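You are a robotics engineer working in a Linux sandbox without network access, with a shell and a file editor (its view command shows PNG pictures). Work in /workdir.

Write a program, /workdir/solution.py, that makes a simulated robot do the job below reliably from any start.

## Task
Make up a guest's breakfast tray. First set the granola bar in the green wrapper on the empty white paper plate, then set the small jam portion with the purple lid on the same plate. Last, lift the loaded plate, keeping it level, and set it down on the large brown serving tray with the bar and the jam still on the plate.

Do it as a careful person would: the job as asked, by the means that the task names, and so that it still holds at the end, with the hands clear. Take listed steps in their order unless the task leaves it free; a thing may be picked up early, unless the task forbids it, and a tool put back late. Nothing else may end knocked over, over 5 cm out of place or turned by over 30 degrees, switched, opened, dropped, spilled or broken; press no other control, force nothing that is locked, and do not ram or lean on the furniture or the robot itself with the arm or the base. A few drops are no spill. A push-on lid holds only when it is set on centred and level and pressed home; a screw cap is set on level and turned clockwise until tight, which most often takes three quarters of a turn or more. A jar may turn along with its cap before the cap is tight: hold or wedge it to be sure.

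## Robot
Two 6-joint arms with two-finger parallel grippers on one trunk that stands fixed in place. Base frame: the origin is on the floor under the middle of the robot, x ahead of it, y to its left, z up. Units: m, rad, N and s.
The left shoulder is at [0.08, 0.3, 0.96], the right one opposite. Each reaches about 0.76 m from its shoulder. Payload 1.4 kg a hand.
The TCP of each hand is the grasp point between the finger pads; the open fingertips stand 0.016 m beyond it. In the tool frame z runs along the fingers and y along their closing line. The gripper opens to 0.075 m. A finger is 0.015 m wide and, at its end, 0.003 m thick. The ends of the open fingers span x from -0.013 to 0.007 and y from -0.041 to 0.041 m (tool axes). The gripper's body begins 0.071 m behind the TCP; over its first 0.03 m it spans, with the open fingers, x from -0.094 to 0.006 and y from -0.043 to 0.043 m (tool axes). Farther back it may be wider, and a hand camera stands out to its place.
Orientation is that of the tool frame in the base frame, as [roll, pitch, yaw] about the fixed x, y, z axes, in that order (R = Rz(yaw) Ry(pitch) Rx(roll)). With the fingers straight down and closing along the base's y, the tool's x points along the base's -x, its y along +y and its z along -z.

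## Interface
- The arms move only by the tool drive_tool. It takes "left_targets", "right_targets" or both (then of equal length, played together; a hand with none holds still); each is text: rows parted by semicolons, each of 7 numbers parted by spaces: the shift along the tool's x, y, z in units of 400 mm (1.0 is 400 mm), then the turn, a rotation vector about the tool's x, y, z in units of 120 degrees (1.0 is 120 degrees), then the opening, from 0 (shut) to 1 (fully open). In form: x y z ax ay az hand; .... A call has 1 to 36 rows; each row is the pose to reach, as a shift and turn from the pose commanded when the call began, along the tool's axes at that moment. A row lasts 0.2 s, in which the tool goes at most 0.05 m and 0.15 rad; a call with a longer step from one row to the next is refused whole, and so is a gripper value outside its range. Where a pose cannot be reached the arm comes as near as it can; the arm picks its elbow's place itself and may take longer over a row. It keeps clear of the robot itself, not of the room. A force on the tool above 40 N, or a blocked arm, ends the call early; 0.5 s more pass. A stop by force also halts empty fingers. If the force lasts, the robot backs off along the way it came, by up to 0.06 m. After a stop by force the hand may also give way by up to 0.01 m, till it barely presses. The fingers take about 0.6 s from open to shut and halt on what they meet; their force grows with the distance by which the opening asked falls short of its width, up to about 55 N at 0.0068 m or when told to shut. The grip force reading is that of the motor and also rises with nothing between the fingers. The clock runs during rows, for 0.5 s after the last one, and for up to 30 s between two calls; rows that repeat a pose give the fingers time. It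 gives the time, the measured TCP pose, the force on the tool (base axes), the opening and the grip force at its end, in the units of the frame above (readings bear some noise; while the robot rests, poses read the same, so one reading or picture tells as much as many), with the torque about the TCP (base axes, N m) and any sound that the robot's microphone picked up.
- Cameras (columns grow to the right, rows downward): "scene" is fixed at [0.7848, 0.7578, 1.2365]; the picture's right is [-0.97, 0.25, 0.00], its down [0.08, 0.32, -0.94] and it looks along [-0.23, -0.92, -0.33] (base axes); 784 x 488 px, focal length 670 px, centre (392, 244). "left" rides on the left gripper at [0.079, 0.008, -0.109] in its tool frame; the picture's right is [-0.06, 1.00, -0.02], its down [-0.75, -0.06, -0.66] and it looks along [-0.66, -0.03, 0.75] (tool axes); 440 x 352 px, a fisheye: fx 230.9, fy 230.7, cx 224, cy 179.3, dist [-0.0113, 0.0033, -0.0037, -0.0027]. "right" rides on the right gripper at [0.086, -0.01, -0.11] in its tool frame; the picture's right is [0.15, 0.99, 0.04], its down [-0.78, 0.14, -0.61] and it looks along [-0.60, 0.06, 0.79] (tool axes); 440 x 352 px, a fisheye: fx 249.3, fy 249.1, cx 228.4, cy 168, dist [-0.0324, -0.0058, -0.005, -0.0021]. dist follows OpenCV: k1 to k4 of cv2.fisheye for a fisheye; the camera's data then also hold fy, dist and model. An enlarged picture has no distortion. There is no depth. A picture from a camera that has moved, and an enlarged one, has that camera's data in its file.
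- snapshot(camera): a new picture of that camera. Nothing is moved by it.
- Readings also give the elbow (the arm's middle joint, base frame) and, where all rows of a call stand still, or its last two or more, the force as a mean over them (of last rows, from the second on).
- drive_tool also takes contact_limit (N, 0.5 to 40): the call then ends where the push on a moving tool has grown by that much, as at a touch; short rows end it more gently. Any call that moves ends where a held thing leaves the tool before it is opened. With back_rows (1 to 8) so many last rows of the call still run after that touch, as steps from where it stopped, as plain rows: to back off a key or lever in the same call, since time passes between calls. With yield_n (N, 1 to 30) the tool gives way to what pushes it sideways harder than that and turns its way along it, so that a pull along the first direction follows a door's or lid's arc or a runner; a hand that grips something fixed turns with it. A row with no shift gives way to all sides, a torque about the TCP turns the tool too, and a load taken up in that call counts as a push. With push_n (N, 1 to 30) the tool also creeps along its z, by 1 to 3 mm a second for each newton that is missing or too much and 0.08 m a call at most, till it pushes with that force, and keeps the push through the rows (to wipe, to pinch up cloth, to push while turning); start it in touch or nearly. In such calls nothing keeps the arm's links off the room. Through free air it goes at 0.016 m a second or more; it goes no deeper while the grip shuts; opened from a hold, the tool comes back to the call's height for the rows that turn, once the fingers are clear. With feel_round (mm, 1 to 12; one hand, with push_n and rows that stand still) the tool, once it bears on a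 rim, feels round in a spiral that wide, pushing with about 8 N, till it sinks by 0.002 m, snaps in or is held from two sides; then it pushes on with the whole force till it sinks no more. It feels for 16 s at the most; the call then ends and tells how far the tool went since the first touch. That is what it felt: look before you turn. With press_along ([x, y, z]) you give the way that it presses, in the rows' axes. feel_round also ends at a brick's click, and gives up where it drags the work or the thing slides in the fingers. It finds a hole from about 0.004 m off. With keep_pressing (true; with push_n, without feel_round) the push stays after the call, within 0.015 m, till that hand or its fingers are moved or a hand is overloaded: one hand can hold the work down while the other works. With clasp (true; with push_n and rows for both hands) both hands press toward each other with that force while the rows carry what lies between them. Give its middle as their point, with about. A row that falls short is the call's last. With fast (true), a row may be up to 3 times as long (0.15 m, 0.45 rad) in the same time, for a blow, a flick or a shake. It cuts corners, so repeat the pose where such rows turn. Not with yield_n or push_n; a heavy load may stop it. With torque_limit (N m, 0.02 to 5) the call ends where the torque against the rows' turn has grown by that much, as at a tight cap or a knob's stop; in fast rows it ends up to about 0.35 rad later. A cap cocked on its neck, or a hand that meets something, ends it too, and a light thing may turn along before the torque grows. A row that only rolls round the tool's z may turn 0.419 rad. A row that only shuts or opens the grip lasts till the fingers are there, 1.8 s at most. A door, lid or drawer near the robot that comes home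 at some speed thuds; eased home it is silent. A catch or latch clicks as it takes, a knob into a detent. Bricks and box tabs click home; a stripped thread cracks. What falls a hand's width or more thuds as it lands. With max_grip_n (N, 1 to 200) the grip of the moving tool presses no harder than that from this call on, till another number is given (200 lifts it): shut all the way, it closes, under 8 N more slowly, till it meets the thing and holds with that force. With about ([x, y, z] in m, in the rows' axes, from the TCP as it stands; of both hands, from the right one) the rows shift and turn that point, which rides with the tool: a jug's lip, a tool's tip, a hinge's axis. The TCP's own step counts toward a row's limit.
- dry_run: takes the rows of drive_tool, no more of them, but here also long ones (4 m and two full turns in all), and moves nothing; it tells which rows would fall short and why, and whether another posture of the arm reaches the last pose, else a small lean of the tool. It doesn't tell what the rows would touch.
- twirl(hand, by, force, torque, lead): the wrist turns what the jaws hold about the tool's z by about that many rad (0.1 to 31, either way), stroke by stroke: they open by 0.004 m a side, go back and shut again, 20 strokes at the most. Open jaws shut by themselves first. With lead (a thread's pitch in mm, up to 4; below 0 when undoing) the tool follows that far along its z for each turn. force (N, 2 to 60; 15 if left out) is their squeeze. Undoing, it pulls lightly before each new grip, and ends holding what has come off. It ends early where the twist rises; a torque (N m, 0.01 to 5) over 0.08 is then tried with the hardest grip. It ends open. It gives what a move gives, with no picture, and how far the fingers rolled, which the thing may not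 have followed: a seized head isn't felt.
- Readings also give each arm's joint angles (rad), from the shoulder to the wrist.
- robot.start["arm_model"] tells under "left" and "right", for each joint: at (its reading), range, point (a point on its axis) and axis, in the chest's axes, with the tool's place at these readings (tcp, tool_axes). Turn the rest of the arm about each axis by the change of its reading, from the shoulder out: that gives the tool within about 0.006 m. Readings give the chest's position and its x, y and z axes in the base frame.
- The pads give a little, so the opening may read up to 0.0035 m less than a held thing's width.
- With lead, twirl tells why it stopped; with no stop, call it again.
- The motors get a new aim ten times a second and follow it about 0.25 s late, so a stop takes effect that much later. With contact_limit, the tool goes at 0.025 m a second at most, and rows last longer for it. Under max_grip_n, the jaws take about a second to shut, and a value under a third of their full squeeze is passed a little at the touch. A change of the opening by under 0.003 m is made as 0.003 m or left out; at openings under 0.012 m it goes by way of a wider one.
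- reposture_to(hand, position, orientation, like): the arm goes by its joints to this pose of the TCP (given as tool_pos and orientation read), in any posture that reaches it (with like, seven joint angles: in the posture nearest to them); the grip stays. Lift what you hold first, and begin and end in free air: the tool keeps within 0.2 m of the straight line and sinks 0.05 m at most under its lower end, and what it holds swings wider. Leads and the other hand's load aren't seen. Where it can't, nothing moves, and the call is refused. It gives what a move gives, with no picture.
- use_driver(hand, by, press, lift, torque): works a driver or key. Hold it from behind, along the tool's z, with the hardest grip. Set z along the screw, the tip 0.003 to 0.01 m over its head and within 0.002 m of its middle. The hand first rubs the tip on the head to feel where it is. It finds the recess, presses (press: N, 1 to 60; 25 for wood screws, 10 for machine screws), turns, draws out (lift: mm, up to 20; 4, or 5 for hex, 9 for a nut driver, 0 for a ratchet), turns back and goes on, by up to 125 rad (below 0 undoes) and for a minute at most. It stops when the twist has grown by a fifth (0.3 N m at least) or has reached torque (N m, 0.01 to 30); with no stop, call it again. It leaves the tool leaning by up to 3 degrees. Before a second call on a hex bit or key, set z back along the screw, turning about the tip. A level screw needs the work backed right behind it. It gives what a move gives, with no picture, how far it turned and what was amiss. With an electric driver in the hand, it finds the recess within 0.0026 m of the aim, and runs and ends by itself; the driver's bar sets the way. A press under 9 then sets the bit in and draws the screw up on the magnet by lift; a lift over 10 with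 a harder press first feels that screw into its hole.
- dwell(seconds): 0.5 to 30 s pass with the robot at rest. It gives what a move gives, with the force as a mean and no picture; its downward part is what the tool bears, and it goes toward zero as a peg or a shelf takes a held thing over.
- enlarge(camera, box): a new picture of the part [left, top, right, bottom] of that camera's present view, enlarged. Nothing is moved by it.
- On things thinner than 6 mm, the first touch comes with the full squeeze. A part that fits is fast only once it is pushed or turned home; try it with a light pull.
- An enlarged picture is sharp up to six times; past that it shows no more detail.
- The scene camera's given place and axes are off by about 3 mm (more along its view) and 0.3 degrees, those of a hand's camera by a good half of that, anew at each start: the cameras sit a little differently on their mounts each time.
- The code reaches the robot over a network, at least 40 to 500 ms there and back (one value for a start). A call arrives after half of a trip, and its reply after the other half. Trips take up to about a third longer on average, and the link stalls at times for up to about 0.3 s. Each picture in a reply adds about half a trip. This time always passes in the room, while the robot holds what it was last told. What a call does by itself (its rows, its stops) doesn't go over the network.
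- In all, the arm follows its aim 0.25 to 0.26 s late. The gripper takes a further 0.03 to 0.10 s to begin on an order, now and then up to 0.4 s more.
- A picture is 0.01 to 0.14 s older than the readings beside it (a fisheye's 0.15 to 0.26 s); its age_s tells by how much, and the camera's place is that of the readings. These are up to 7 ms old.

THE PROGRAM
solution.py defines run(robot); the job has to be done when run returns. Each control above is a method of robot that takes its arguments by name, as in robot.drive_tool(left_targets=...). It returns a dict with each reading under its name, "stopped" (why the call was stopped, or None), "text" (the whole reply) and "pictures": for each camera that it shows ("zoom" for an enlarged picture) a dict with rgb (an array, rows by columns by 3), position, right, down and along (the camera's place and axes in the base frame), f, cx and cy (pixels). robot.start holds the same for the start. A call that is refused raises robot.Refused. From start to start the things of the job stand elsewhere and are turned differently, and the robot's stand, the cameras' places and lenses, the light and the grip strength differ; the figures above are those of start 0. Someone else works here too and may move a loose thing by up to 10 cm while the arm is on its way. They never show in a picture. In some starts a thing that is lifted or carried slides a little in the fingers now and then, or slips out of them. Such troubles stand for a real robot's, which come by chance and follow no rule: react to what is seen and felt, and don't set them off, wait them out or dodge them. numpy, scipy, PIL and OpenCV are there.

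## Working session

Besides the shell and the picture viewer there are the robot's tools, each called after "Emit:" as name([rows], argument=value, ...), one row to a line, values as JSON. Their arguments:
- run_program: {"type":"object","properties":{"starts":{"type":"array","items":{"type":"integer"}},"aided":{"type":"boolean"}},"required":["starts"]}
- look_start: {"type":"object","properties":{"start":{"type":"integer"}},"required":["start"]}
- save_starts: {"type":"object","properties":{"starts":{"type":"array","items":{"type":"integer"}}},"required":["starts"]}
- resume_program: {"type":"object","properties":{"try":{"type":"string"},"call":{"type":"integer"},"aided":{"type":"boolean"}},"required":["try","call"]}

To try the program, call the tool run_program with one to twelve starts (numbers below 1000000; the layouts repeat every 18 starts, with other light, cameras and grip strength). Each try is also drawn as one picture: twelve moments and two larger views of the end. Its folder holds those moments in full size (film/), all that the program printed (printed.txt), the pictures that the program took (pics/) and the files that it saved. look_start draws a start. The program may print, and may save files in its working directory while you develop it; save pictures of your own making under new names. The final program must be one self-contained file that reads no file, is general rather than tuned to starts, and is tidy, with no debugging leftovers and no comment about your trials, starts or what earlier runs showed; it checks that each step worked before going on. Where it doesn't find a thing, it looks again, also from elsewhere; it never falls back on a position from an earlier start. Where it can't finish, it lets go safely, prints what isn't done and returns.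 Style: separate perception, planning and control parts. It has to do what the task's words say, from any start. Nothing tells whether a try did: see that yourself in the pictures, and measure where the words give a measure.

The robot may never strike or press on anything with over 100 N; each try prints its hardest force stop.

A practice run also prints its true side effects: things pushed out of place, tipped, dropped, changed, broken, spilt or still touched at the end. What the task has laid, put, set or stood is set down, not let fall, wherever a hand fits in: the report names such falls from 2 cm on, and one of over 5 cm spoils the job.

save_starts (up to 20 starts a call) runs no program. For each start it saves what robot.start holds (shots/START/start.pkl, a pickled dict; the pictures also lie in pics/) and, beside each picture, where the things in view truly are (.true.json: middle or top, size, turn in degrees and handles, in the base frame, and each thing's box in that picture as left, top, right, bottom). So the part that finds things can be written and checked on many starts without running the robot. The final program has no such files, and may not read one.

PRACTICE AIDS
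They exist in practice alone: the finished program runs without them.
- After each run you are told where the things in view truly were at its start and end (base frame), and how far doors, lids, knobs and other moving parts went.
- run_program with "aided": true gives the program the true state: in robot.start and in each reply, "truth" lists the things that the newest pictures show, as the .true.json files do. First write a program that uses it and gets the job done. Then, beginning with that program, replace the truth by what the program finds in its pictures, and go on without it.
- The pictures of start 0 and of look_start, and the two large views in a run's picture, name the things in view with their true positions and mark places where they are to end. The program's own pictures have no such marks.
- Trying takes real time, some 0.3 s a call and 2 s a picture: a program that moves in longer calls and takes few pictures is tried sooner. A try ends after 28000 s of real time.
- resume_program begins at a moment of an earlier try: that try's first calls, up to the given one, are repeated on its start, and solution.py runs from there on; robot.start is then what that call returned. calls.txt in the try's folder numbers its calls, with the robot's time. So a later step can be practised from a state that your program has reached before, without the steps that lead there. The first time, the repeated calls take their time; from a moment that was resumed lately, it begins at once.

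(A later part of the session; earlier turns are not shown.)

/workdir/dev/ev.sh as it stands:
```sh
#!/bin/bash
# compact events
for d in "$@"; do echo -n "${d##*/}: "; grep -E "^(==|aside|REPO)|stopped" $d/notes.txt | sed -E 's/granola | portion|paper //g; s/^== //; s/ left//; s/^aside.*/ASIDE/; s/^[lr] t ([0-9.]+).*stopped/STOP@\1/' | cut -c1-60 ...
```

```bash
cd /workdir/dev && ./ev.sh ../runs/082_*; for s in 40 130; do echo; sed -n '/^== put jam/,$p' ../runs/082_start$s/notes.txt | grep -vE "accept|shown|WATCH" | cut -c1-230 | head -42; done; tail -8 ../runs/082_start38/notes.txt | cut -c1-400; tail -3 ../runs/082_start38/calls.txt | cut -c1-1200
```

```text
082_start128: bar;put bar;jam;put jam;plate right;put plate;BACK;plate right;put plate;BACK;plate right;put plate;BACK;
082_start130: bar;put bar;STOP@39.5 in row 9 (left hand): the held thing the tool; the;bar;put bar;jam;put jam;
082_start137: bar;put bar;jam;put jam;plate right;put plate;BACK;plate right;put plate;BACK;plate right;put plate;BACK;plate right;put plate;
082_start140: bar;put bar;jam;put jam;plate right;put plate;BACK;plate right;put plate;BACK;plate right;put plate;BACK;plate right;put plate;
082_start216: bar;put bar;jam;STOP@98 in row 7 (left hand): the held thing the tool; the c;jam;put jam;ASIDE;jam;put jam;plate right;put plate;BACK;plate right;put plate;BACK;plate right;put plate;BACK;plate right;put plate;
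082_start28: bar;put bar;STOP@40.2 in row 10 (left hand): the held thing the tool; th;bar;put bar;jam;put jam;plate right;put plate;BACK;plate right;put plate;BACK;plate right;put plate;BACK;plate right;put plate;
082_start38: bar;put bar;jam;put jam;plate right;put plate;BACK;plate right;put plate;BACK;
082_start40: bar;put bar;jam;put jam;plate right;put plate;

== put jam portion
place jam portion cost 1.775 d [-0.024 -0.024] swing/tip [40.  0.] slack/over/near/lens [0.033 0.001 0.01  0.022]
l t 79.9 true [0.5047 0.0145 0.9317] lag [ 0.8  1.9 -4.5] F [-3.4  3.5 -1. ] elb 0.527 0.53 w 0.0461 8
LOOK 7 left err [-1.3937 -1.7917 -4.4508] +- [0.3141 0.3437 0.9149] | plate [0.583 0.042 0.868 0.    1.001 0.    0.   ]
place jam portion cost 2.296 d [-0.024 -0.024] swing/tip [40.  0.] slack/over/near/lens [0.044 0.001 0.01  0.022]
l t 83.5 true [0.5536 0.0169 0.923 ] lag [ 0.9  0.1 -6.2] F [ 4.1 -3.5  1.2] elb 0.902 0.93 w 0.0461 8.1
l t 84.8 true [0.5536 0.016  0.9062] lag [ 0.9 -0.8 -4. ] F [ 5.7 -4.9  2.3] elb 0.983 1 w 0.0461 8.5
l t 85.8 true [0.5531 0.0166 0.9062] lag [ 1.1 -0.9 -7.4] F [ 6.2 -4.5  0.4] elb 1 1.02 w 0.0461 8.2
l t 86.8 true [0.5513 0.018  0.9078] lag [-0.3  0.3 -9.2] F [ 7.5 -7.3 -0.6] elb 1.025 1.03 w 0.0461 8.2
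l t 88.2 true [0.5587 0.0158 0.9025] lag [ 6.3 -1.3  9.3] F [ 5.3 -5.2  2.7] elb 1.077 1.1 w 0.0461 8
l t 89.1 true [0.5579 0.016  0.9015] lag [ 8.5 -1.6 12.3] F [ 5.4 -4.9  3. ] elb 1.112 1.13 w 0.0461 8.2
l t 90.1 true [0.5579 0.0157 0.9   ] lag [ 8.5 -1.9 14.8] F [ 0.9 -1.8  3.3] elb 1.117 1.14 w 0.0461 8.3
l t 91.1 true [0.5589 0.0155 0.8999] lag [ 9.5 -2.1 18.7] F [ 7.4 -6.3  4.4] elb 1.129 1.15 w 0.0461 7.8
touched [ 6.1821 -1.3014  9.704 ]
l t 92.1 true [0.5591 0.0155 0.8998] lag [ 9.7 -2.1 13.6] F [-1.   0.2  1.3] elb 1.127 1.14 w 0.0461 8.1
l t 93 true [0.5579 0.0162 0.9003] lag [ 8.5 -1.4  9.1] F [-1.8  1.6 -0.5] elb 1.122 1.13 w 0.0461 8.4
l t 94 true [0.5578 0.0161 0.9002] lag [ 8.4 -1.5  7.6] F [-2.   1.6  0.5] elb 1.122 1.12 w 0.0461 8.2
TRUTH 06set | bar [0.587, 0.011, 0.883] y-27 t0 | plat [0.589, 0.035, 0.878] y-13 t0 | port [0.563, 0.014, 0.898] y14 t1 | tray [0.734, -0.331, 0.879] y79 t0
l t 95.8 true [0.5543 0.0175 0.8984] lag [ 4.9 -0.1  5.8] F [1.2 0.  0.6] elb 1.121 1.12 w 0.0571 0
l t 97.4 true [0.5509 0.0204 0.9532] lag [ 1.5  2.8 -9.3] F [-2.   2.2 -1.9] elb 0.852 0.84 w 0.0571 0.1
l t 99.9 true [0.4413 0.1207 1.0391] lag [ 0.7 -2.2 -9.2] F [-0.9  0.  -3.3] elb 1.239 1.23 w 0.0274 0.1
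jam portion [0.5893 0.0101 0.8795] misfit 3.606 off 1.348 [45.25 26.5 ]
jam portion [0.5893 0.0101 0.8795] misfit 0.1979 off 0.2235 [45.25 26.5 ]
LOOK 8 left err [-1.3257 -2.9252  4.3947] +- [0.4418 0.4492 2.2799] | plate [0.589 0.047 0.868 0.    0.997 0.    0.   ] | jam portion [  0.579   0.017   0.875 102.472   1.038  -1.038  -0.537]
l t 102.9 true [0.4783 0.2771 1.0503] lag [-0.9 -1.2  2. ] F [-4.9  0.3 -2.8] elb 1.253 1.26 w 0.0274 0
granola bar [0.6115 0.0077 0.8807] misfit 11.01 off 2.748 [18.  24.5]
granola bar [0.6115 0.0077 0.8807] misfit 10.02 off 2.731 [18.  24.5]
jam portion [ 0.5885 -0.0124  0.8795] misfit 3.162 off 1.302 [31.  21.5]
jam portion [ 0.5885 -0.0124  0.8795] misfit 0.3644 off 0.2619 [31.  21.5]
LOOK 9 left err [-0.6359 -3.0495  5.2657] +- [0.427  0.555  2.8447] | plate [0.591 0.04  0.868 0.    0.999 0.    0.   ] | jam portion [  0.579  -0.002   0.875 104.102   1.042  -0.767  -0.376]
l t 106.8 true [0.3645 0.0125 1.0488] lag [0.5 2.1 0.4] F [-4.3  4.2 -3.8] elb 1.276 1.27 w 0.0274 0
jam portion [0.5961 0.0218 0.8795] misfit 3.534 off 1.38 [40.5  26.75]
jam portion [0.5961 0.0218 0.8795] misfit 0.5268 off 0.3217 [40.5  26.75]
LOOK 10 left err [-1.6023 -2.7267  4.5556] +- [0.4225 0.3843 2.5619] | plate [0.592 0.051 0.868 0.    1.    0.    0.   ] | jam portion [  0.584   0.025   0.875 103.635   1.052  -0.091  -0.285]
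l t 111.8 true [0.4478 0.4582 1.0491] lag [-0.2 -2.2  0.7] F [-3.7 -2.5 -3. ] elb 1.302 1.29 w 0.0274 0
LOOK 11 left err [-1.6023 -2.7267  4.5556] +- [1.0775 1.0631 6.0736]
l t 118.9 true [ 0.3018 -0.0415  1.0494] lag [1.1 2.5 1. ] F [-3.8  7.9 -5.6] elb 1.276 1.26 w 0.0274 0
jam portion [0.6036 0.0279 0.8795] misfit 3.423 off 1.351 [30. 25.]
jam portion [0.6036 0.0279 0.8795] misfit 0.3767 off 0.2922 [30. 25.]
LOOK 12 left err [-2.3147 -2.2971  3.1956] +- [0.7107 0.5988 5.9923] | plate [0.594 0.053 0.868 0.    1.    0.    0.   ] | jam portion [  0.59    0.03    0.875 103.565   1.057   0.02   -0.078]
l t 123.2 true [0.4779 0.2985 1.0485] lag [-1.9 -1.5  0.2] F [-6.2  0.7 -3.9] elb 1.281 1.27 w 0.0274 0
r t 125.8 true [ 0.4046 -0.0663  1.0499] lag [-3.3 -1.3  1.6] F [2.6 0.6 1.7] elb 1.34 1.32 w 0.0265 0.1

== put jam portion
place jam portion cost 2.228 d [-0.03  -0.024] swing/tip [40.  0.] slack/over/near/lens [0.036 0.003 0.011 0.02 ]
l t 116.5 true [0.5031 0.0064 0.9313] lag [ 1.2  0.1 -2.1] F [-1.   1.2 -0.2] elb 0.522 0.53 w 0.0464 6.1
LOOK 9 left err [-1.7929 -1.9612 -8.2735] +- [0.3647 0.3284 1.054 ] | plate [0.585 0.044 0.865 0.    1.001 0.    0.   ]
place jam portion cost 2.749 d [-0.024 -0.024] swing/tip [40.  0.] slack/over/near/lens [0.041 0.001 0.009 0.02 ]
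l t 121.6 true [0.5536 0.0184 0.9184] lag [-1.7  0.1 -7.9] F [-2.9  3.1 -1.4] elb 0.901 0.9 w 0.0464 6.2
l t 123 true [0.5558 0.0175 0.9077] lag [ 0.5 -0.8  0.4] F [ 1.8 -1.7  0.3] elb 0.956 0.98 w 0.0464 6.9
l t 124.4 true [0.5586 0.0169 0.8969] lag [ 3.6 -1.8  6.6] F [ 4.7 -3.8  3.4] elb 1.019 1.04 w 0.0464 6.4
l t 125.5 true [0.5596 0.0173 0.8966] lag [ 6.2 -2.1 10.3] F [ 7.7 -6.6  4. ] elb 1.047 1.07 w 0.0464 6.5
l t 126.6 true [0.5601 0.0174 0.8961] lag [ 6.7 -2.  13.8] F [ 6.  -6.3  4.3] elb 1.051 1.08 w 0.0464 5.9
touched [ 4.8128 -0.8886  8.7872]
l t 127.6 true [0.56   0.0169 0.8962] lag [ 6.6 -2.5  8.9] F [-0.2  1.3  1. ] elb 1.051 1.06 w 0.0464 6.7
l t 128.6 true [0.5598 0.0167 0.8963] lag [ 6.4 -2.7  4.8] F [-0.1 -0.4  0.5] elb 1.051 1.05 w 0.0464 6.2
TRUTH 08set | bar [0.578, 0.013, 0.883] y-27 t0 | plat [0.589, 0.036, 0.878] y-13 t0 | port [0.56, 0.012, 0.898] y14 t1 | tray [0.734, -0.331, 0.879] y79 t0
l t 130.4 true [0.5587 0.0172 0.8945] lag [ 5.3 -2.2  3. ] F [ 0.7 -1.3  0.7] elb 1.056 1.05 w 0.0575 0.1
l t 132 true [0.5542 0.0219 0.9568] lag [ 0.8  2.5 -5.6] F [-9.1  7.4 -4.6] elb 0.757 0.72 w 0.0575 0.1
l t 134.6 true [0.4427 0.1219 1.037 ] lag [ 1.1 -2.2 -8.4] F [ 1.7 -1.2 -1.3] elb 1.223 1.22 w 0.0265 0.1
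jam portion [0.5904 0.0089 0.8766] misfit 3.247 off 1.257 [43.   24.75]
jam portion [0.5904 0.0089 0.8766] misfit 0.2803 off 0.2972 [43.   24.75]
LOOK 10 left err [-1.725  -3.3276 -3.4023] +- [0.4673 0.4244 2.3243] | plate [0.591 0.045 0.865 0.    0.998 0.    0.   ] | jam portion [  0.58    0.015   0.872 103.506   1.046  -0.769  -0.657]
l t 139.4 true [0.4797 0.275  1.048 ] lag [ 0.2 -1.7  2.6] F [ 3.4 -0.3  2.6] elb 1.21 1.22 w 0.0265 0.1
granola bar [0.6141 0.0073 0.8778] misfit 14.59 off 3.975 [16.75 18.  ]
granola bar [0.6141 0.0073 0.8778] misfit 13.86 off 3.961 [16.75 18.  ]
jam portion [ 0.5908 -0.0091  0.8766] misfit 3.045 off 1.261 [32.   21.25]
jam portion [ 0.5908 -0.0091  0.8766] misfit 0.421 off 0.2843 [32.   21.25]
LOOK 11 left err [-0.8637 -3.7364 -1.985 ] +- [0.4422 0.4491 2.8999] | plate [0.595 0.041 0.865 0.    0.999 0.    0.   ] | jam portion [  0.581   0.001   0.872 104.445   1.049  -0.717  -0.886]
l t 145 true [0.3646 0.0129 1.0454] lag [-0.7  1.6 -0. ] F [-3.7  3.9 -3.1] elb 1.243 1.23 w 0.0265 0
jam portion [0.5976 0.0188 0.8766] misfit 2.971 off 1.191 [38.75 24.  ]
jam portion [0.5976 0.0188 0.8766] misfit 0.4958 off 0.3117 [38.75 24.  ]
LOOK 12 left err [-1.676  -2.7851 -0.7312] +- [0.4389 0.3972 2.674 ] | plate [0.595 0.049 0.865 0.    0.999 0.    0.   ] | jam portion [  0.585   0.023   0.872 102.866   1.056  -0.253  -0.444]
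l t 150 true [0.448  0.4577 1.0471] lag [-0.6 -1.8  1.6] F [-3.9 -2.8 -3.9] elb 1.288 1.28 w 0.0265 0.1
LOOK 13 left err [-1.676  -2.7851 -0.7312] +- [1.0833 1.0671 6.1176]
l t 157 true [ 0.3016 -0.042   1.0462] lag [0.6 2.1 0.7] F [0.5 0.9 0. ] elb 1.257 1.25 w 0.0265 0
jam portion [0.6035 0.0248 0.8766] misfit 2.969 off 1.186 [31.   22.25]
jam portion [0.6035 0.0248 0.8766] misfit 0.3967 off 0.2772 [31.   22.25]
LOOK 14 left err [-2.2076 -2.2698 -1.8998] +- [0.7548 0.6251 6.5108] | plate [0.595 0.051 0.865 0.    1.    0.    0.   ] | jam portion [  0.588   0.027   0.872 102.672   1.061   0.195  -0.173]
l t 163.3 true [0.4765 0.2956 1.0463] lag [-3.6 -4.3  0.9] F [-8.1 -0.5 -6.2] elb 1.274 1.26 w 0.0265 0
r t 165.9 true [ 0.4062 -0.0684  1.0399] lag [-2.7 -2.3 -5.5] F [-6.2 -5.2 -6.2] elb 1.356 1.34 w 0.0262 0.1
granola bar [0.6059 0.0046 0.8778] misfit 9.968 off 1.693 [22.25 21.  ]
granola bar [0.6059 0.0046 0.8778] misfit 11.04 off 1.662 [22.25 21.  ]
jam portion [0.5824 0.0442 0.8766] misfit 3.223 off 1.254 [42. 20.]
jam portion [0.5824 0.0442 0.8766] misfit 0.2196 off 0.2634 [42. 20.]
r t 516.3 true [ 0.5702 -0.1351  0.879 ] lag [-1.1 -1.7  3.5] F [-1.9 -1.4  1.8] elb 2.112 2.11 w 0.0023 5.2
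r t 517.4 true [ 0.5715 -0.1345  0.8786] lag [ 0.2 -1.1  7.1] F [-3.9 -0.8  3.5] elb 2.112 2.11 w 0.0023 4.7
touched [ 3.6115  1.311  -5.9249]
r t 518.5 true [ 0.5715 -0.1346  0.8791] lag [ 0.2 -1.2  2.6] F [-1.7 -0.8 -0.4] elb 2.112 2.11 w 0.0023 5
r t 519.6 true [ 0.5715 -0.1348  0.8792] lag [ 0.2 -1.4 -1.1] F [-0.3 -0.5 -2.1] elb 2.11 2.1 w 0.0023 5.2
TRUTH 25landed | bar [0.668, -0.032, 0.877] y153 t10 | plat [0.637, -0.046, 0.869] y46 t0 | port [0.637, -0.069, 0.873] y11 t0 | tray [0.739, -0.441, 0.869] y-92 t0
r t 521.7 true [ 0.5708 -0.1348  0.8778] lag [-0.5 -1.4 -2.5] F [-0.6 -0.1 -2. ] elb 2.11 2.1 w 0.0205 0
r t 524.2 true [ 0.5705 -0.1335  0.8855] lag [-1.6 -1.1 -1.3] F [-4.7 -1.4  0.3] elb 1.995 1.98 w 0.0205 0.1
335 520.0 s enlarge
336 521.7 s drive_tool
337 524.2 s drive_tool
```

```bash
cd /workdir/dev && python3 pl.py ../runs/082_* | sed -E 's/ w[0-9.]+f[0-9]+//g; s/ \| shut/\n   shut/g; s/ \| / /g; s/[01]\.[0-9]://g'
```

```text
082_start128 shut:t2 h2 HOP4 t2 h28 t11 h18 HOP5 LOOK(0.36/0.58) t1 h30 t1 h36 t1 h38 t1 h36 t1 h39 t1 h37 t1 h41 LOOK(0.50/0.58) over:t1 h41 landed:t2 h10 out:t0 h8 in:t0 h0
   shut:t4 h4 HOP12 t5 h23 t5 h28 t5 h29 t5 h29 t5 h28 t6 h22 LOOK(0.33/0.67) t3 h22 LOOK(0.38/0.58) t3 h23 t4 h23 t4 h22 t4 h24 t3 h24 t4 h24 t4 h20 t3 h28 LOOK(0.36/0.58) over:t3 h28 landed:t3 h-5 out:t0 h-8 in:t0 h0
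   shut:t2 h2 HOP6 t2 h28 t3 h35 t3 h47 t2 h47 t3 h46 t3 h47 t3 h46 t3 h46 LOOK(0.50/0.58) over:t3 h46 landed:t1 h9 out:t0 h8 in:t0 h0
   shut:t2 h2 t3 h23 t3 h27 t3 h30 t3 h29 t3 h27 t3 h28 t2 h26 t6 h18 LOOK(0.47/0.60) t1 h33 t1 h27 t1 h28 t0 h30 t1 h28 t0 h35 t1 h41 LOOK(0.40/0.60) t1 h45 t1 h31 t0 h31 LOOK(0.39/0.58) over:t0 h31 landed:t2 h-5 out:t0 h-8 in:t0 h0
   shut:t1 h1 t2 h29 t2 h39 t2 h40 t3 h38 LOOK(0.40/0.57) t1 h27 t1 h37 t0 h38 t0 h37 t0 h37 t1 h38 LOOK(0.51/0.58) over:t1 h38 landed:t2 h10 out:t0 h8 in:t0 h0
   shut:t0 h0 t0 h0 t0 h0 t0 h0 t0 h0 t0 h0 t0 h0 t0 h0 t0 h0 t0 h0 t0 h0 t0 h0 t0 h0 t0 h0 landed:t0 h0 out:t0 h0 

082_start130  

082_start137 shut:t2 h3 HOP11 t3 h31 t3 h36 t3 h38 t3 h48 t2 h48 t2 h48 t2 h48 LOOK(0.54/0.57) over:t2 h48 landed:t2 h10 out:t0 h8 in:t0 h0
   shut:t0 h1 t2 h17 t2 h25 t2 h26 t2 h27 t3 h25 t3 h25 t3 h27 t3 h23 t7 h17 LOOK(0.40/0.53) t3 h29 t3 h28 LOOK(0.32/0.55) over:t3 h28 landed:t3 h-4 out:t0 h-8 in:t0 h0
   shut:t2 h2 HOP8 t2 h28 HOP24 t2 h28 t2 h38 t2 h42 t2 h42 t3 h42 t3 h41 LOOK(0.50/0.53) over:t3 h41 landed:t3 h12 out:t0 h8 in:t0 h0
   shut:t3 h4 HOP12 t3 h22 t9 h11 LOOK(0.57/0.65) t1 h22 t1 h22 t1 h24 t1 h26 t1 h26 t1 h32 t2 h40 t2 h40 t2 h41 t1 h40 LOOK(0.39/0.63) over:t1 h40 landed:t2 h-1 out:t0 h-8 in:t0 h0
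   shut:t1 h1 t2 h28 t2 h30 t1 h42 t1 h43 t1 h43 t10 h22 LOOK(0.38/0.52) t14 h30 LOOK(0.15/0.57) t14 h28 t14 h27 t14 h29 LOOK(0.18/0.40) over:t14 h29 landed:t0 h8 out:t0 h8 in:t0 h0
   shut:t1 h1 t2 h19 t2 h25 t2 h26 t3 h26 t3 h27 t3 h25 t3 h25 t3 h25 t6 h17 LOOK(0.43/0.55) t3 h29 t3 h29 LOOK(0.41/0.57) over:t3 h29 landed:t2 h-5 out:t0 h-8 in:t0 h0
   shut:t1 h1 t2 h26 t2 h29 t1 h35 t1 h43 t1 h43 t2 h44 t2 h43 LOOK(0.50/0.53) over:t2 h43 landed:t5 h14 out:t0 h8 

082_start140 shut:t2 h2 t3 h29 t6 h31 LOOK(0.52/0.68) t1 h32 t2 h31 t2 h30 t2 h31 t1 h38 t1 h39 t1 h37 LOOK(0.58/0.62) over:t1 h37 landed:t2 h11 out:t0 h8 in:t0 h0
   shut:t2 h3 HOP5 t4 h22 t5 h21 t5 h22 t5 h23 t5 h20 t5 h18 t6 h18 t6 h17 t6 h13 LOOK(0.45/0.67) over:t6 h13 landed:t2 h-6 out:t0 h-8 in:t0 h0
   shut:t0 h0 t1 h27 t1 h30 t1 h30 t1 h30 t1 h30 t1 h38 t1 h39 t1 h37 LOOK(0.57/0.62) over:t1 h37 landed:t3 h12 out:t0 h8 in:t0 h0
   shut:t2 h2 t2 h17 t2 h24 t2 h24 t2 h23 t3 h23 t3 h23 t4 h20 t4 h19 t5 h18 LOOK(0.59/0.68) over:t5 h18 landed:t0 h-8 out:t0 h-8 in:t0 h0
   shut:t1 h1 t1 h30 t1 h34 t1 h33 t2 h32 t4 h29 LOOK(0.55/0.65) t1 h37 t1 h39 t2 h39 t3 h36 LOOK(0.58/0.65) t2 h37 t2 h40 LOOK(0.58/0.65) over:t2 h40 landed:t3 h12 out:t0 h8 in:t0 h0
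   shut:t1 h1 t2 h18 t3 h24 t2 h26 t2 h26 t2 h23 t2 h24 t3 h22 t3 h20 t8 h10 LOOK(0.38/0.65) t2 h38 LOOK(0.47/0.65) t3 h30 LOOK(0.33/0.65) t3 h29 t3 h34 LOOK(0.28/0.65) over:t3 h34 landed:t2 h-5 out:t0 h-8 in:t0 h0
   shut:t1 h1 t1 h29 t1 h33 t1 h32 t1 h32 t1 h32 t1 h37 t1 h41 t1 h40 LOOK(0.58/0.62) over:t1 h40 landed:t2 h11 out:t0 h8 

082_start216 shut:t3 h3 HOP12 t3 h27 t3 h31 t3 h32 t4 h30 t4 h32 t4 h36 LOOK(0.52/0.57) t1 h40 LOOK(0.51/0.57) t1 h39 t1 h37 t1 h37 t1 h38 LOOK(0.53/0.57) over:t1 h38 landed:t4 h13 out:t0 h8 in:t0 h0
   shut:t2 h2 t4 h20 t4 h25 t4 h27 t4 h26 t3 h28 t4 h25 t3 h25 t3 h23 t3 h23 LOOK(0.42/0.65) over:t3 h23 landed:t1 h-8 out:t0 h-8 in:t0 h0
   shut:t3 h3 HOP19 t4 h29 t4 h33 t3 h33 t3 h34 t4 h32 t5 h32 t5 h33 t5 h32 LOOK(0.53/0.57) over:t5 h32 landed:t3 h11 out:t0 h8 in:t0 h0
   shut:t1 h1 HOP6 t4 h16 t4 h24 t4 h25 t4 h24 t4 h24 t4 h22 t4 h21 t4 h18 t4 h18 LOOK(0.31/0.63) over:t4 h18 landed:t1 h-7 out:t0 h-8 in:t0 h0
   shut:t1 h2 HOP5 t9 h13 LOOK(0.55/0.58) t1 h29 t1 h27 t1 h28 t1 h27 t1 h31 t1 h35 t1 h35 t2 h36 LOOK(0.55/0.58) over:t2 h36 landed:t4 h12 out:t0 h8 in:t0 h0
   shut:t1 h1 t1 h18 t2 h22 t2 h23 t2 h24 t3 h23 t3 h22 t3 h21 t4 h18 t4 h17 LOOK(0.46/0.53) over:t5 h17 landed:t2 h-6 out:t0 h-8 in:t0 h0
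   shut:t3 h3 HOP12 t4 h23 t4 h27 t4 h27 t5 h26 t5 h27 t5 h34 t5 h35 t5 h34 LOOK(0.51/0.57) over:t5 h33 landed:t2 h10 out:t0 h8 

082_start28 shut:t1 h1 t1 h27 t1 h29 t1 h28 t1 h29 t1 h31 t1 h31 t1 h34 t1 h35 LOOK(0.41/0.52) over:t1 h35 landed:t2 h11 out:t0 h8 in:t0 h0
   shut:t2 h2 t3 h15 t3 h22 t11 h14 LOOK(0.25/0.43) t4 h31 t4 h26 t4 h23 t5 h22 t5 h21 t6 h21 t6 h19 LOOK(0.26/0.43) over:t6 h19 landed:t3 h-4 out:t0 h-8 in:t0 h0
   shut:t1 h1 t2 h25 t2 h27 t2 h25 t3 h27 t3 h26 t2 h33 t2 h34 t3 h34 LOOK(0.40/0.52) over:t3 h34 landed:t3 h12 out:t0 h8 in:t0 h0
   shut:t0 h0 HOP9 t6 h8 t8 h11 LOOK(0.27/0.47) t9 h11 t10 h12 t10 h12 t7 h18 t7 h18 t8 h16 t11 h11 t12 h7 LOOK(0.24/0.45) over:t12 h7 landed:t2 h-6 out:t0 h-8 in:t0 h0
   shut:t0 h1 HOP5 t2 h26 t2 h25 t2 h27 t2 h27 t2 h27 t1 h32 t1 h32 t1 h31 LOOK(0.40/0.50) over:t1 h31 landed:t2 h11 out:t0 h8 in:t0 h0
   shut:t1 h2 HOP9 t6 h11 t6 h19 t6 h19 t9 h12 t7 h18 HOP5 LOOK(0.32/0.48) t10 h22 t8 h20 t10 h17 t17 h13 t17 h13 LOOK(0.31/0.47) over:t17 h13 landed:t9 h3 out:t8 h2 in:t8 h0
   shut:t10 h2 HOP5 t7 h19 t6 h18 t6 h18 t6 h24 t6 h23 t5 h24 t5 h26 LOOK(0.43/0.50) over:t5 h26 landed:t4 h3 out:t0 h-2 

082_start38 shut:t2 h2 HOP5 t3 h27 t3 h37 t3 h41 t3 h42 t3 h41 t3 h42 t3 h41 t3 h41 LOOK(0.59/0.70) over:t3 h40 landed:t1 h9 out:t0 h8 in:t0 h0
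   shut:t4 h5 HOP15 t6 h16 t6 h21 t12 h15 LOOK(0.56/0.72) t18 h22 LOOK(0.29/0.50) t18 h22 t14 h17 LOOK(0.30/0.70) t14 h17 t14 h17 t13 h22 LOOK(0.35/0.72) t13 h23 t13 h25 t14 h24 t17 h17 t18 h14 t18 h14 LOOK(0.20/0.57) over:t18 h14 landed:t3 h-4 out:t0 h-8 HOP5 in:t0 h0
   shut:t3 h3 HOP10 t3 h26 t14 h17 LOOK(0.32/0.73) t12 h29 LOOK(0.29/0.67) t13 h27 t12 h30 LOOK(0.32/0.67) t12 h30 t11 h31 t13 h27 t13 h27 t13 h28 t13 h27 LOOK(0.32/0.62) over:t13 h27 landed:t0 h8 out:t0 h8 in:t0 h0
   shut:t4 h5 HOP8 t9 h11 LOOK(0.57/0.72) t8 h19 LOOK(0.38/0.65) t3 h32 t4 h31 t4 h30 t4 h29 t4 h28 t4 h28 t5 h28 t5 h29 t5 h27 t4 h31 t4 h31 t4 h34 t4 h33 LOOK(0.32/0.60) over:t4 h33 landed:t0 h-8 

082_start40 shut:t1 h2 HOP4 t2 h30 t2 h32 t2 h33 t2 h35 t4 h34 LOOK(0.59/0.72) t1 h34 t0 h33 t1 h45 t2 h47 t2 h49 LOOK(0.62/0.70) over:t2 h49 landed:t4 h14 out:t0 h8 
```

```bash
cd /workdir/dev && ls && wc -l src/*.py && cat src/e_control.py
```

```text
an11.py
an12.py
an14.py
an15.py
build.sh
cam.py
cams.py
chk.py
e1.py
e2.py
e3.py
e4.py
e5.py
ed.py
ev.sh
explib.py
final_v1.py
hts.py
kin.py
lever.py
lib.py
m1.png
m2.png
mk.sh
mont.py
nt.sh
o1.txt
o2.txt
p1.py
p2.py
pin.py
pin2.py
pl.py
reach.py
rel.py
sm.sh
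src
src_v1
src_v2
src_v3
src_v4
src_v5
t1.pkl
t1.py
t10.py
t11.py
t12.py
t13.pkl
t13.py
t14.py
t15.py
t16.py
t17.py
t18.py
t19.py
t2.py
t20.py
t21.py
t3.py
t4.py
t5.py
t6.py
t7.py
t8.py
t9.py
tab.py
tilt.py
x1.py
x10.py
x11.py
x12.py
x13.py
x14.py
x15.py
x16.py
x2.py
x3.py
x4.py
x4_base.py
x5.py
x6.py
x7.py
x7_base.py
x8.py
x9.py
  148 src/a_geometry.py
  257 src/b_perception.py
  338 src/c_world.py
  307 src/d_planning.py
  156 src/e_control.py
  339 src/f_task.py
   72 src/y_debug.py
 1617 total
# ======================================================================================
# Control
# ======================================================================================

BRISK, STEADY, GENTLE = 0.03, 0.018, 0.008    # mean metres a row
FOOD_GRIP, PLATE_GRIP = 5.0, 7.0              # newtons; a hard pinch would flick a plate that slides
STRETCH = 0.05                                # of the plate's way, between two checks of the pinch
LEAST_SAG, MOST_SAG = 0.012, 0.03             # how far under its command the joints' friction may leave a hand


class Arm:
    """Moves one arm. Poses given to it and by it are true ones, as far as its camera has told."""

    def __init__(self, robot, side, world):
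        self.robot, self.side = robot, side
        self.kinematics = Kinematics(robot.start, side)
        self.eye = Eye(side, [3 * DEG, 3 * DEG, 0.015])
        self.take(robot.start)
        self.command, self.opening, self.sag = self.reading, FULL_OPENING, LEAST_SAG
        self.joints_at_last_look = self.joints
        self.seen = set()       # what its camera has shown since a hand last touched anything
        camera = self.reading.inverse()(robot.start["pictures"][side]["position"])
        self.plan = Planner(world, self.kinematics, self.eye, camera)

    def take(self, reply):
        axes = Rotation.from_euler("xyz", reply[f"{self.side}_orientation"]).as_matrix()
        self.reading = Pose(np.array(reply[f"{self.side}_tool_pos"]), axes)
        self.joints = np.array(reply[f"{self.side}_joint angles"])[Kinematics.JOINTS]
        self.width, self.squeeze = reply[f"{self.side}_gripper_width"], reply[f"{self.side}_finger_force"]

    def holds(self, least_width):
        return self.opening == 0 and self.width > least_width and self.squeeze > 1.5

    @property
    def pose(self):
        return self.eye.truly(self.reading)

    def within_reach(self, pose):
        """The pose, drawn in toward the shoulder as far as needed."""
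        inward = heading(bearing(self.kinematics.base - pose(self.kinematics.wrist)))
        pulls = np.arange(0, 0.15, 0.0005)[:, None] * inward
        slack = self.kinematics.slack(pose.p + pulls, pose.R)
        return pose.shifted(pulls[np.argmax(np.minimum(slack, LEAST_SLACK))])

    def drive(self, command, speed=BRISK, opening=None, rest=0, **options):
        """Ease the commanded pose along a straight line. Tells whether the robot ran it to its end."""
        self.opening = self.opening if opening is None else opening
        line = np.linspace(0, 1, 21)
        path = [self.within_reach(self.command.toward(command, part)) for part in line]
        effort = np.cumsum([0] + [1e-6 + a.distance(b) for a, b in zip(path, path[1:])])
        count = min(int(np.ceil(effort[-1] / speed)), 36 - rest)
        clock = np.minimum(np.arange(1, count + rest + 1) / count, 1)
        rows = []
        for part in np.interp(clock ** 2 * (3 - 2 * clock) * effort[-1], effort, line):
            aim = self.within_reach(self.command.toward(command, part))
            step = self.command.inverse() @ aim
            numbers = [*step.p / 0.4, *rotvec(step.R) / (120 * DEG), np.clip(self.opening / FULL_OPENING, 0, 1)]
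            rows.append(" ".join(f"{n:.6f}" for n in numbers))
        reply = self.robot.drive_tool(**{f"{self.side}_targets": "; ".join(rows)}, **options)
        self.take(reply)
        trace(self.side[0], "t", reply["t"], "true", self.pose.p, "lag", ((self.reading.p - aim.p) * 1e3).round(1), "F", np.array(reply[f"{self.side}_force"]), "elb", self.joints[2], round(float(self.kinematics.solve(aim.p, aim.R)[0][2]), 2), "w", self.width, reply[f"{self.side}_finger_force"], *[f"{k}: {v}" for k, v in reply.items() if v and not k.startswith(("left_", "right_", "chest", "t", "pictures", "stops so", "left joints", "right joints", "stopped in"))])  #DBG
        self.command = self.reading if reply["stopped"] or "out of reach" in reply["text"] else aim
        return not reply["stopped"]

    def move(self, pose, speed=BRISK, opening=None):
        return self.drive(self.eye.as_read(pose), speed, opening)

    def travel(self, pose, opening):
        """Go to a pose in free air; by the joints, if the straight way ends short or in an odd posture."""
        goal = self.eye.as_read(pose)
        posture = self.kinematics.solve(goal.p, goal.R)[0]
        self.drive(goal, BRISK, opening)
        if np.abs(self.joints - posture).max() > 0.3:
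            self.take(self.robot.reposture_to(hand=self.side, position=goal.p.tolist(),
                                              orientation=Rotation.from_matrix(goal.R).as_euler("xyz").tolist(),
                                              like=np.insert(posture, 2, 0).tolist()))
            self.command = goal
            trace("REPOSTURE")  #DBG

    def rise(self, height):
        """Go straight up, if the hand is lower than this."""
        if self.pose.p[2] < height - 0.015:
            self.drive(self.command.shifted((height - self.pose.p[2]) * UP), STEADY)

    def settle(self, pose, tolerance=0.003, rounds=2):
        """Make up for the distance by which the soft joints rest off their command."""
        goal = self.eye.as_read(pose)
        for _ in range(rounds):
            miss, twist = goal.p - self.reading.p, rotvec(goal.R @ self.reading.R.T)
            if np.linalg.norm(miss) < tolerance or np.linalg.norm(self.command.p - goal.p) > 0.02:
                break
            self.drive(Pose(self.command.p + 0.85 * miss, turn(0.85 * twist) @ self.command.R), GENTLE)

    def carry(self, pose, speed=STEADY):
        """Take a load to a pose, aiming high by as much as the hand may sink. Tells whether nothing stopped it."""
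        for _ in range(3):
            done = self.move(pose.shifted(self.sag * UP), speed)
            low = pose.p[2] - self.pose.p[2]
            if not done or low < 0.002:
                break
            self.sag, speed = min(self.sag + low, MOST_SAG), GENTLE
        return done

    def carry_pinched(self, pose):
        """Take up a pose's height and tilt, then go there by short stretches while nothing shifts in the pinch.

        Tells whether it did so all the way.
        """
        swing, width, squeeze = rotvec(self.pose.R @ pose.R.T)[2], self.width, self.squeeze
        start = Pose(np.array([*self.pose.p[:2], pose.p[2]]), turn(swing * UP) @ pose.R)
        for part in np.linspace(0, 1, 2 + int(start.distance(pose) / STRETCH)):
            done = self.carry(start.toward(pose, part), STEADY if part else GENTLE)
            watch(self.robot, f"part {part:.2f}")  #DBG
            if not done or abs(self.width - width) > 0.00015 or self.squeeze < 0.65 * squeeze:
                return False
        return True

    def grip(self, opening, force=None):
        """Move the fingers and wait for them."""
        self.drive(self.command, opening=opening, rest=1, **({"max_grip_n": force} if force else {}))
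        self.sag = LEAST_SAG

    def firm_up(self):
        """Tighten a slack pinch by steps. The light limit is then set again, as under it the fingers shut slowly."""
        if self.squeeze < PLATE_GRIP:
            for more in (0.9, 3, 0):
                self.drive(self.command, rest=1, max_grip_n=PLATE_GRIP + more)

    def touch_down(self, pose, press=-0.002):
        """Lower the hand onto a surface expected at this pose, till it no longer follows its command.

        It then rests there, with the command `press` metres deeper than a bare touch needs.
        Gives how much higher than expected the surface was.
        """
        goal = self.eye.as_read(pose)
        lag, step, free = 0.007, max(self.command.p[2] - goal.p[2] - 0.003, 0.004), True
        while self.command.p[2] > goal.p[2] - 0.035:
            before = self.reading.p[2]
            sideways = np.clip(0.5 * (goal.p - self.reading.p), -0.003, 0.003) * [free, free, 0]
            finished = self.drive(self.command.shifted(sideways - step * UP), GENTLE)
            behind = self.reading.p[2] - self.command.p[2]
            free = before - self.reading.p[2] > 0.0012 and behind < 0.012
            lag = behind if free else lag
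            if not finished or behind > max(lag + 0.006, 0.007):
                break
            step = 0.004
        level = self.reading.p[2]
        trace("touched", (self.reading.p - goal.p) * 1e3)  #DBG
        for _ in range(4):
            excess = level - lag - press - self.command.p[2]
            if excess < 0.001 or self.reading.p[2] > level + 0.001:
                break
            self.drive(self.command.shifted(min(excess, 0.005) * UP), GENTLE)
        return level - goal.p[2]
```

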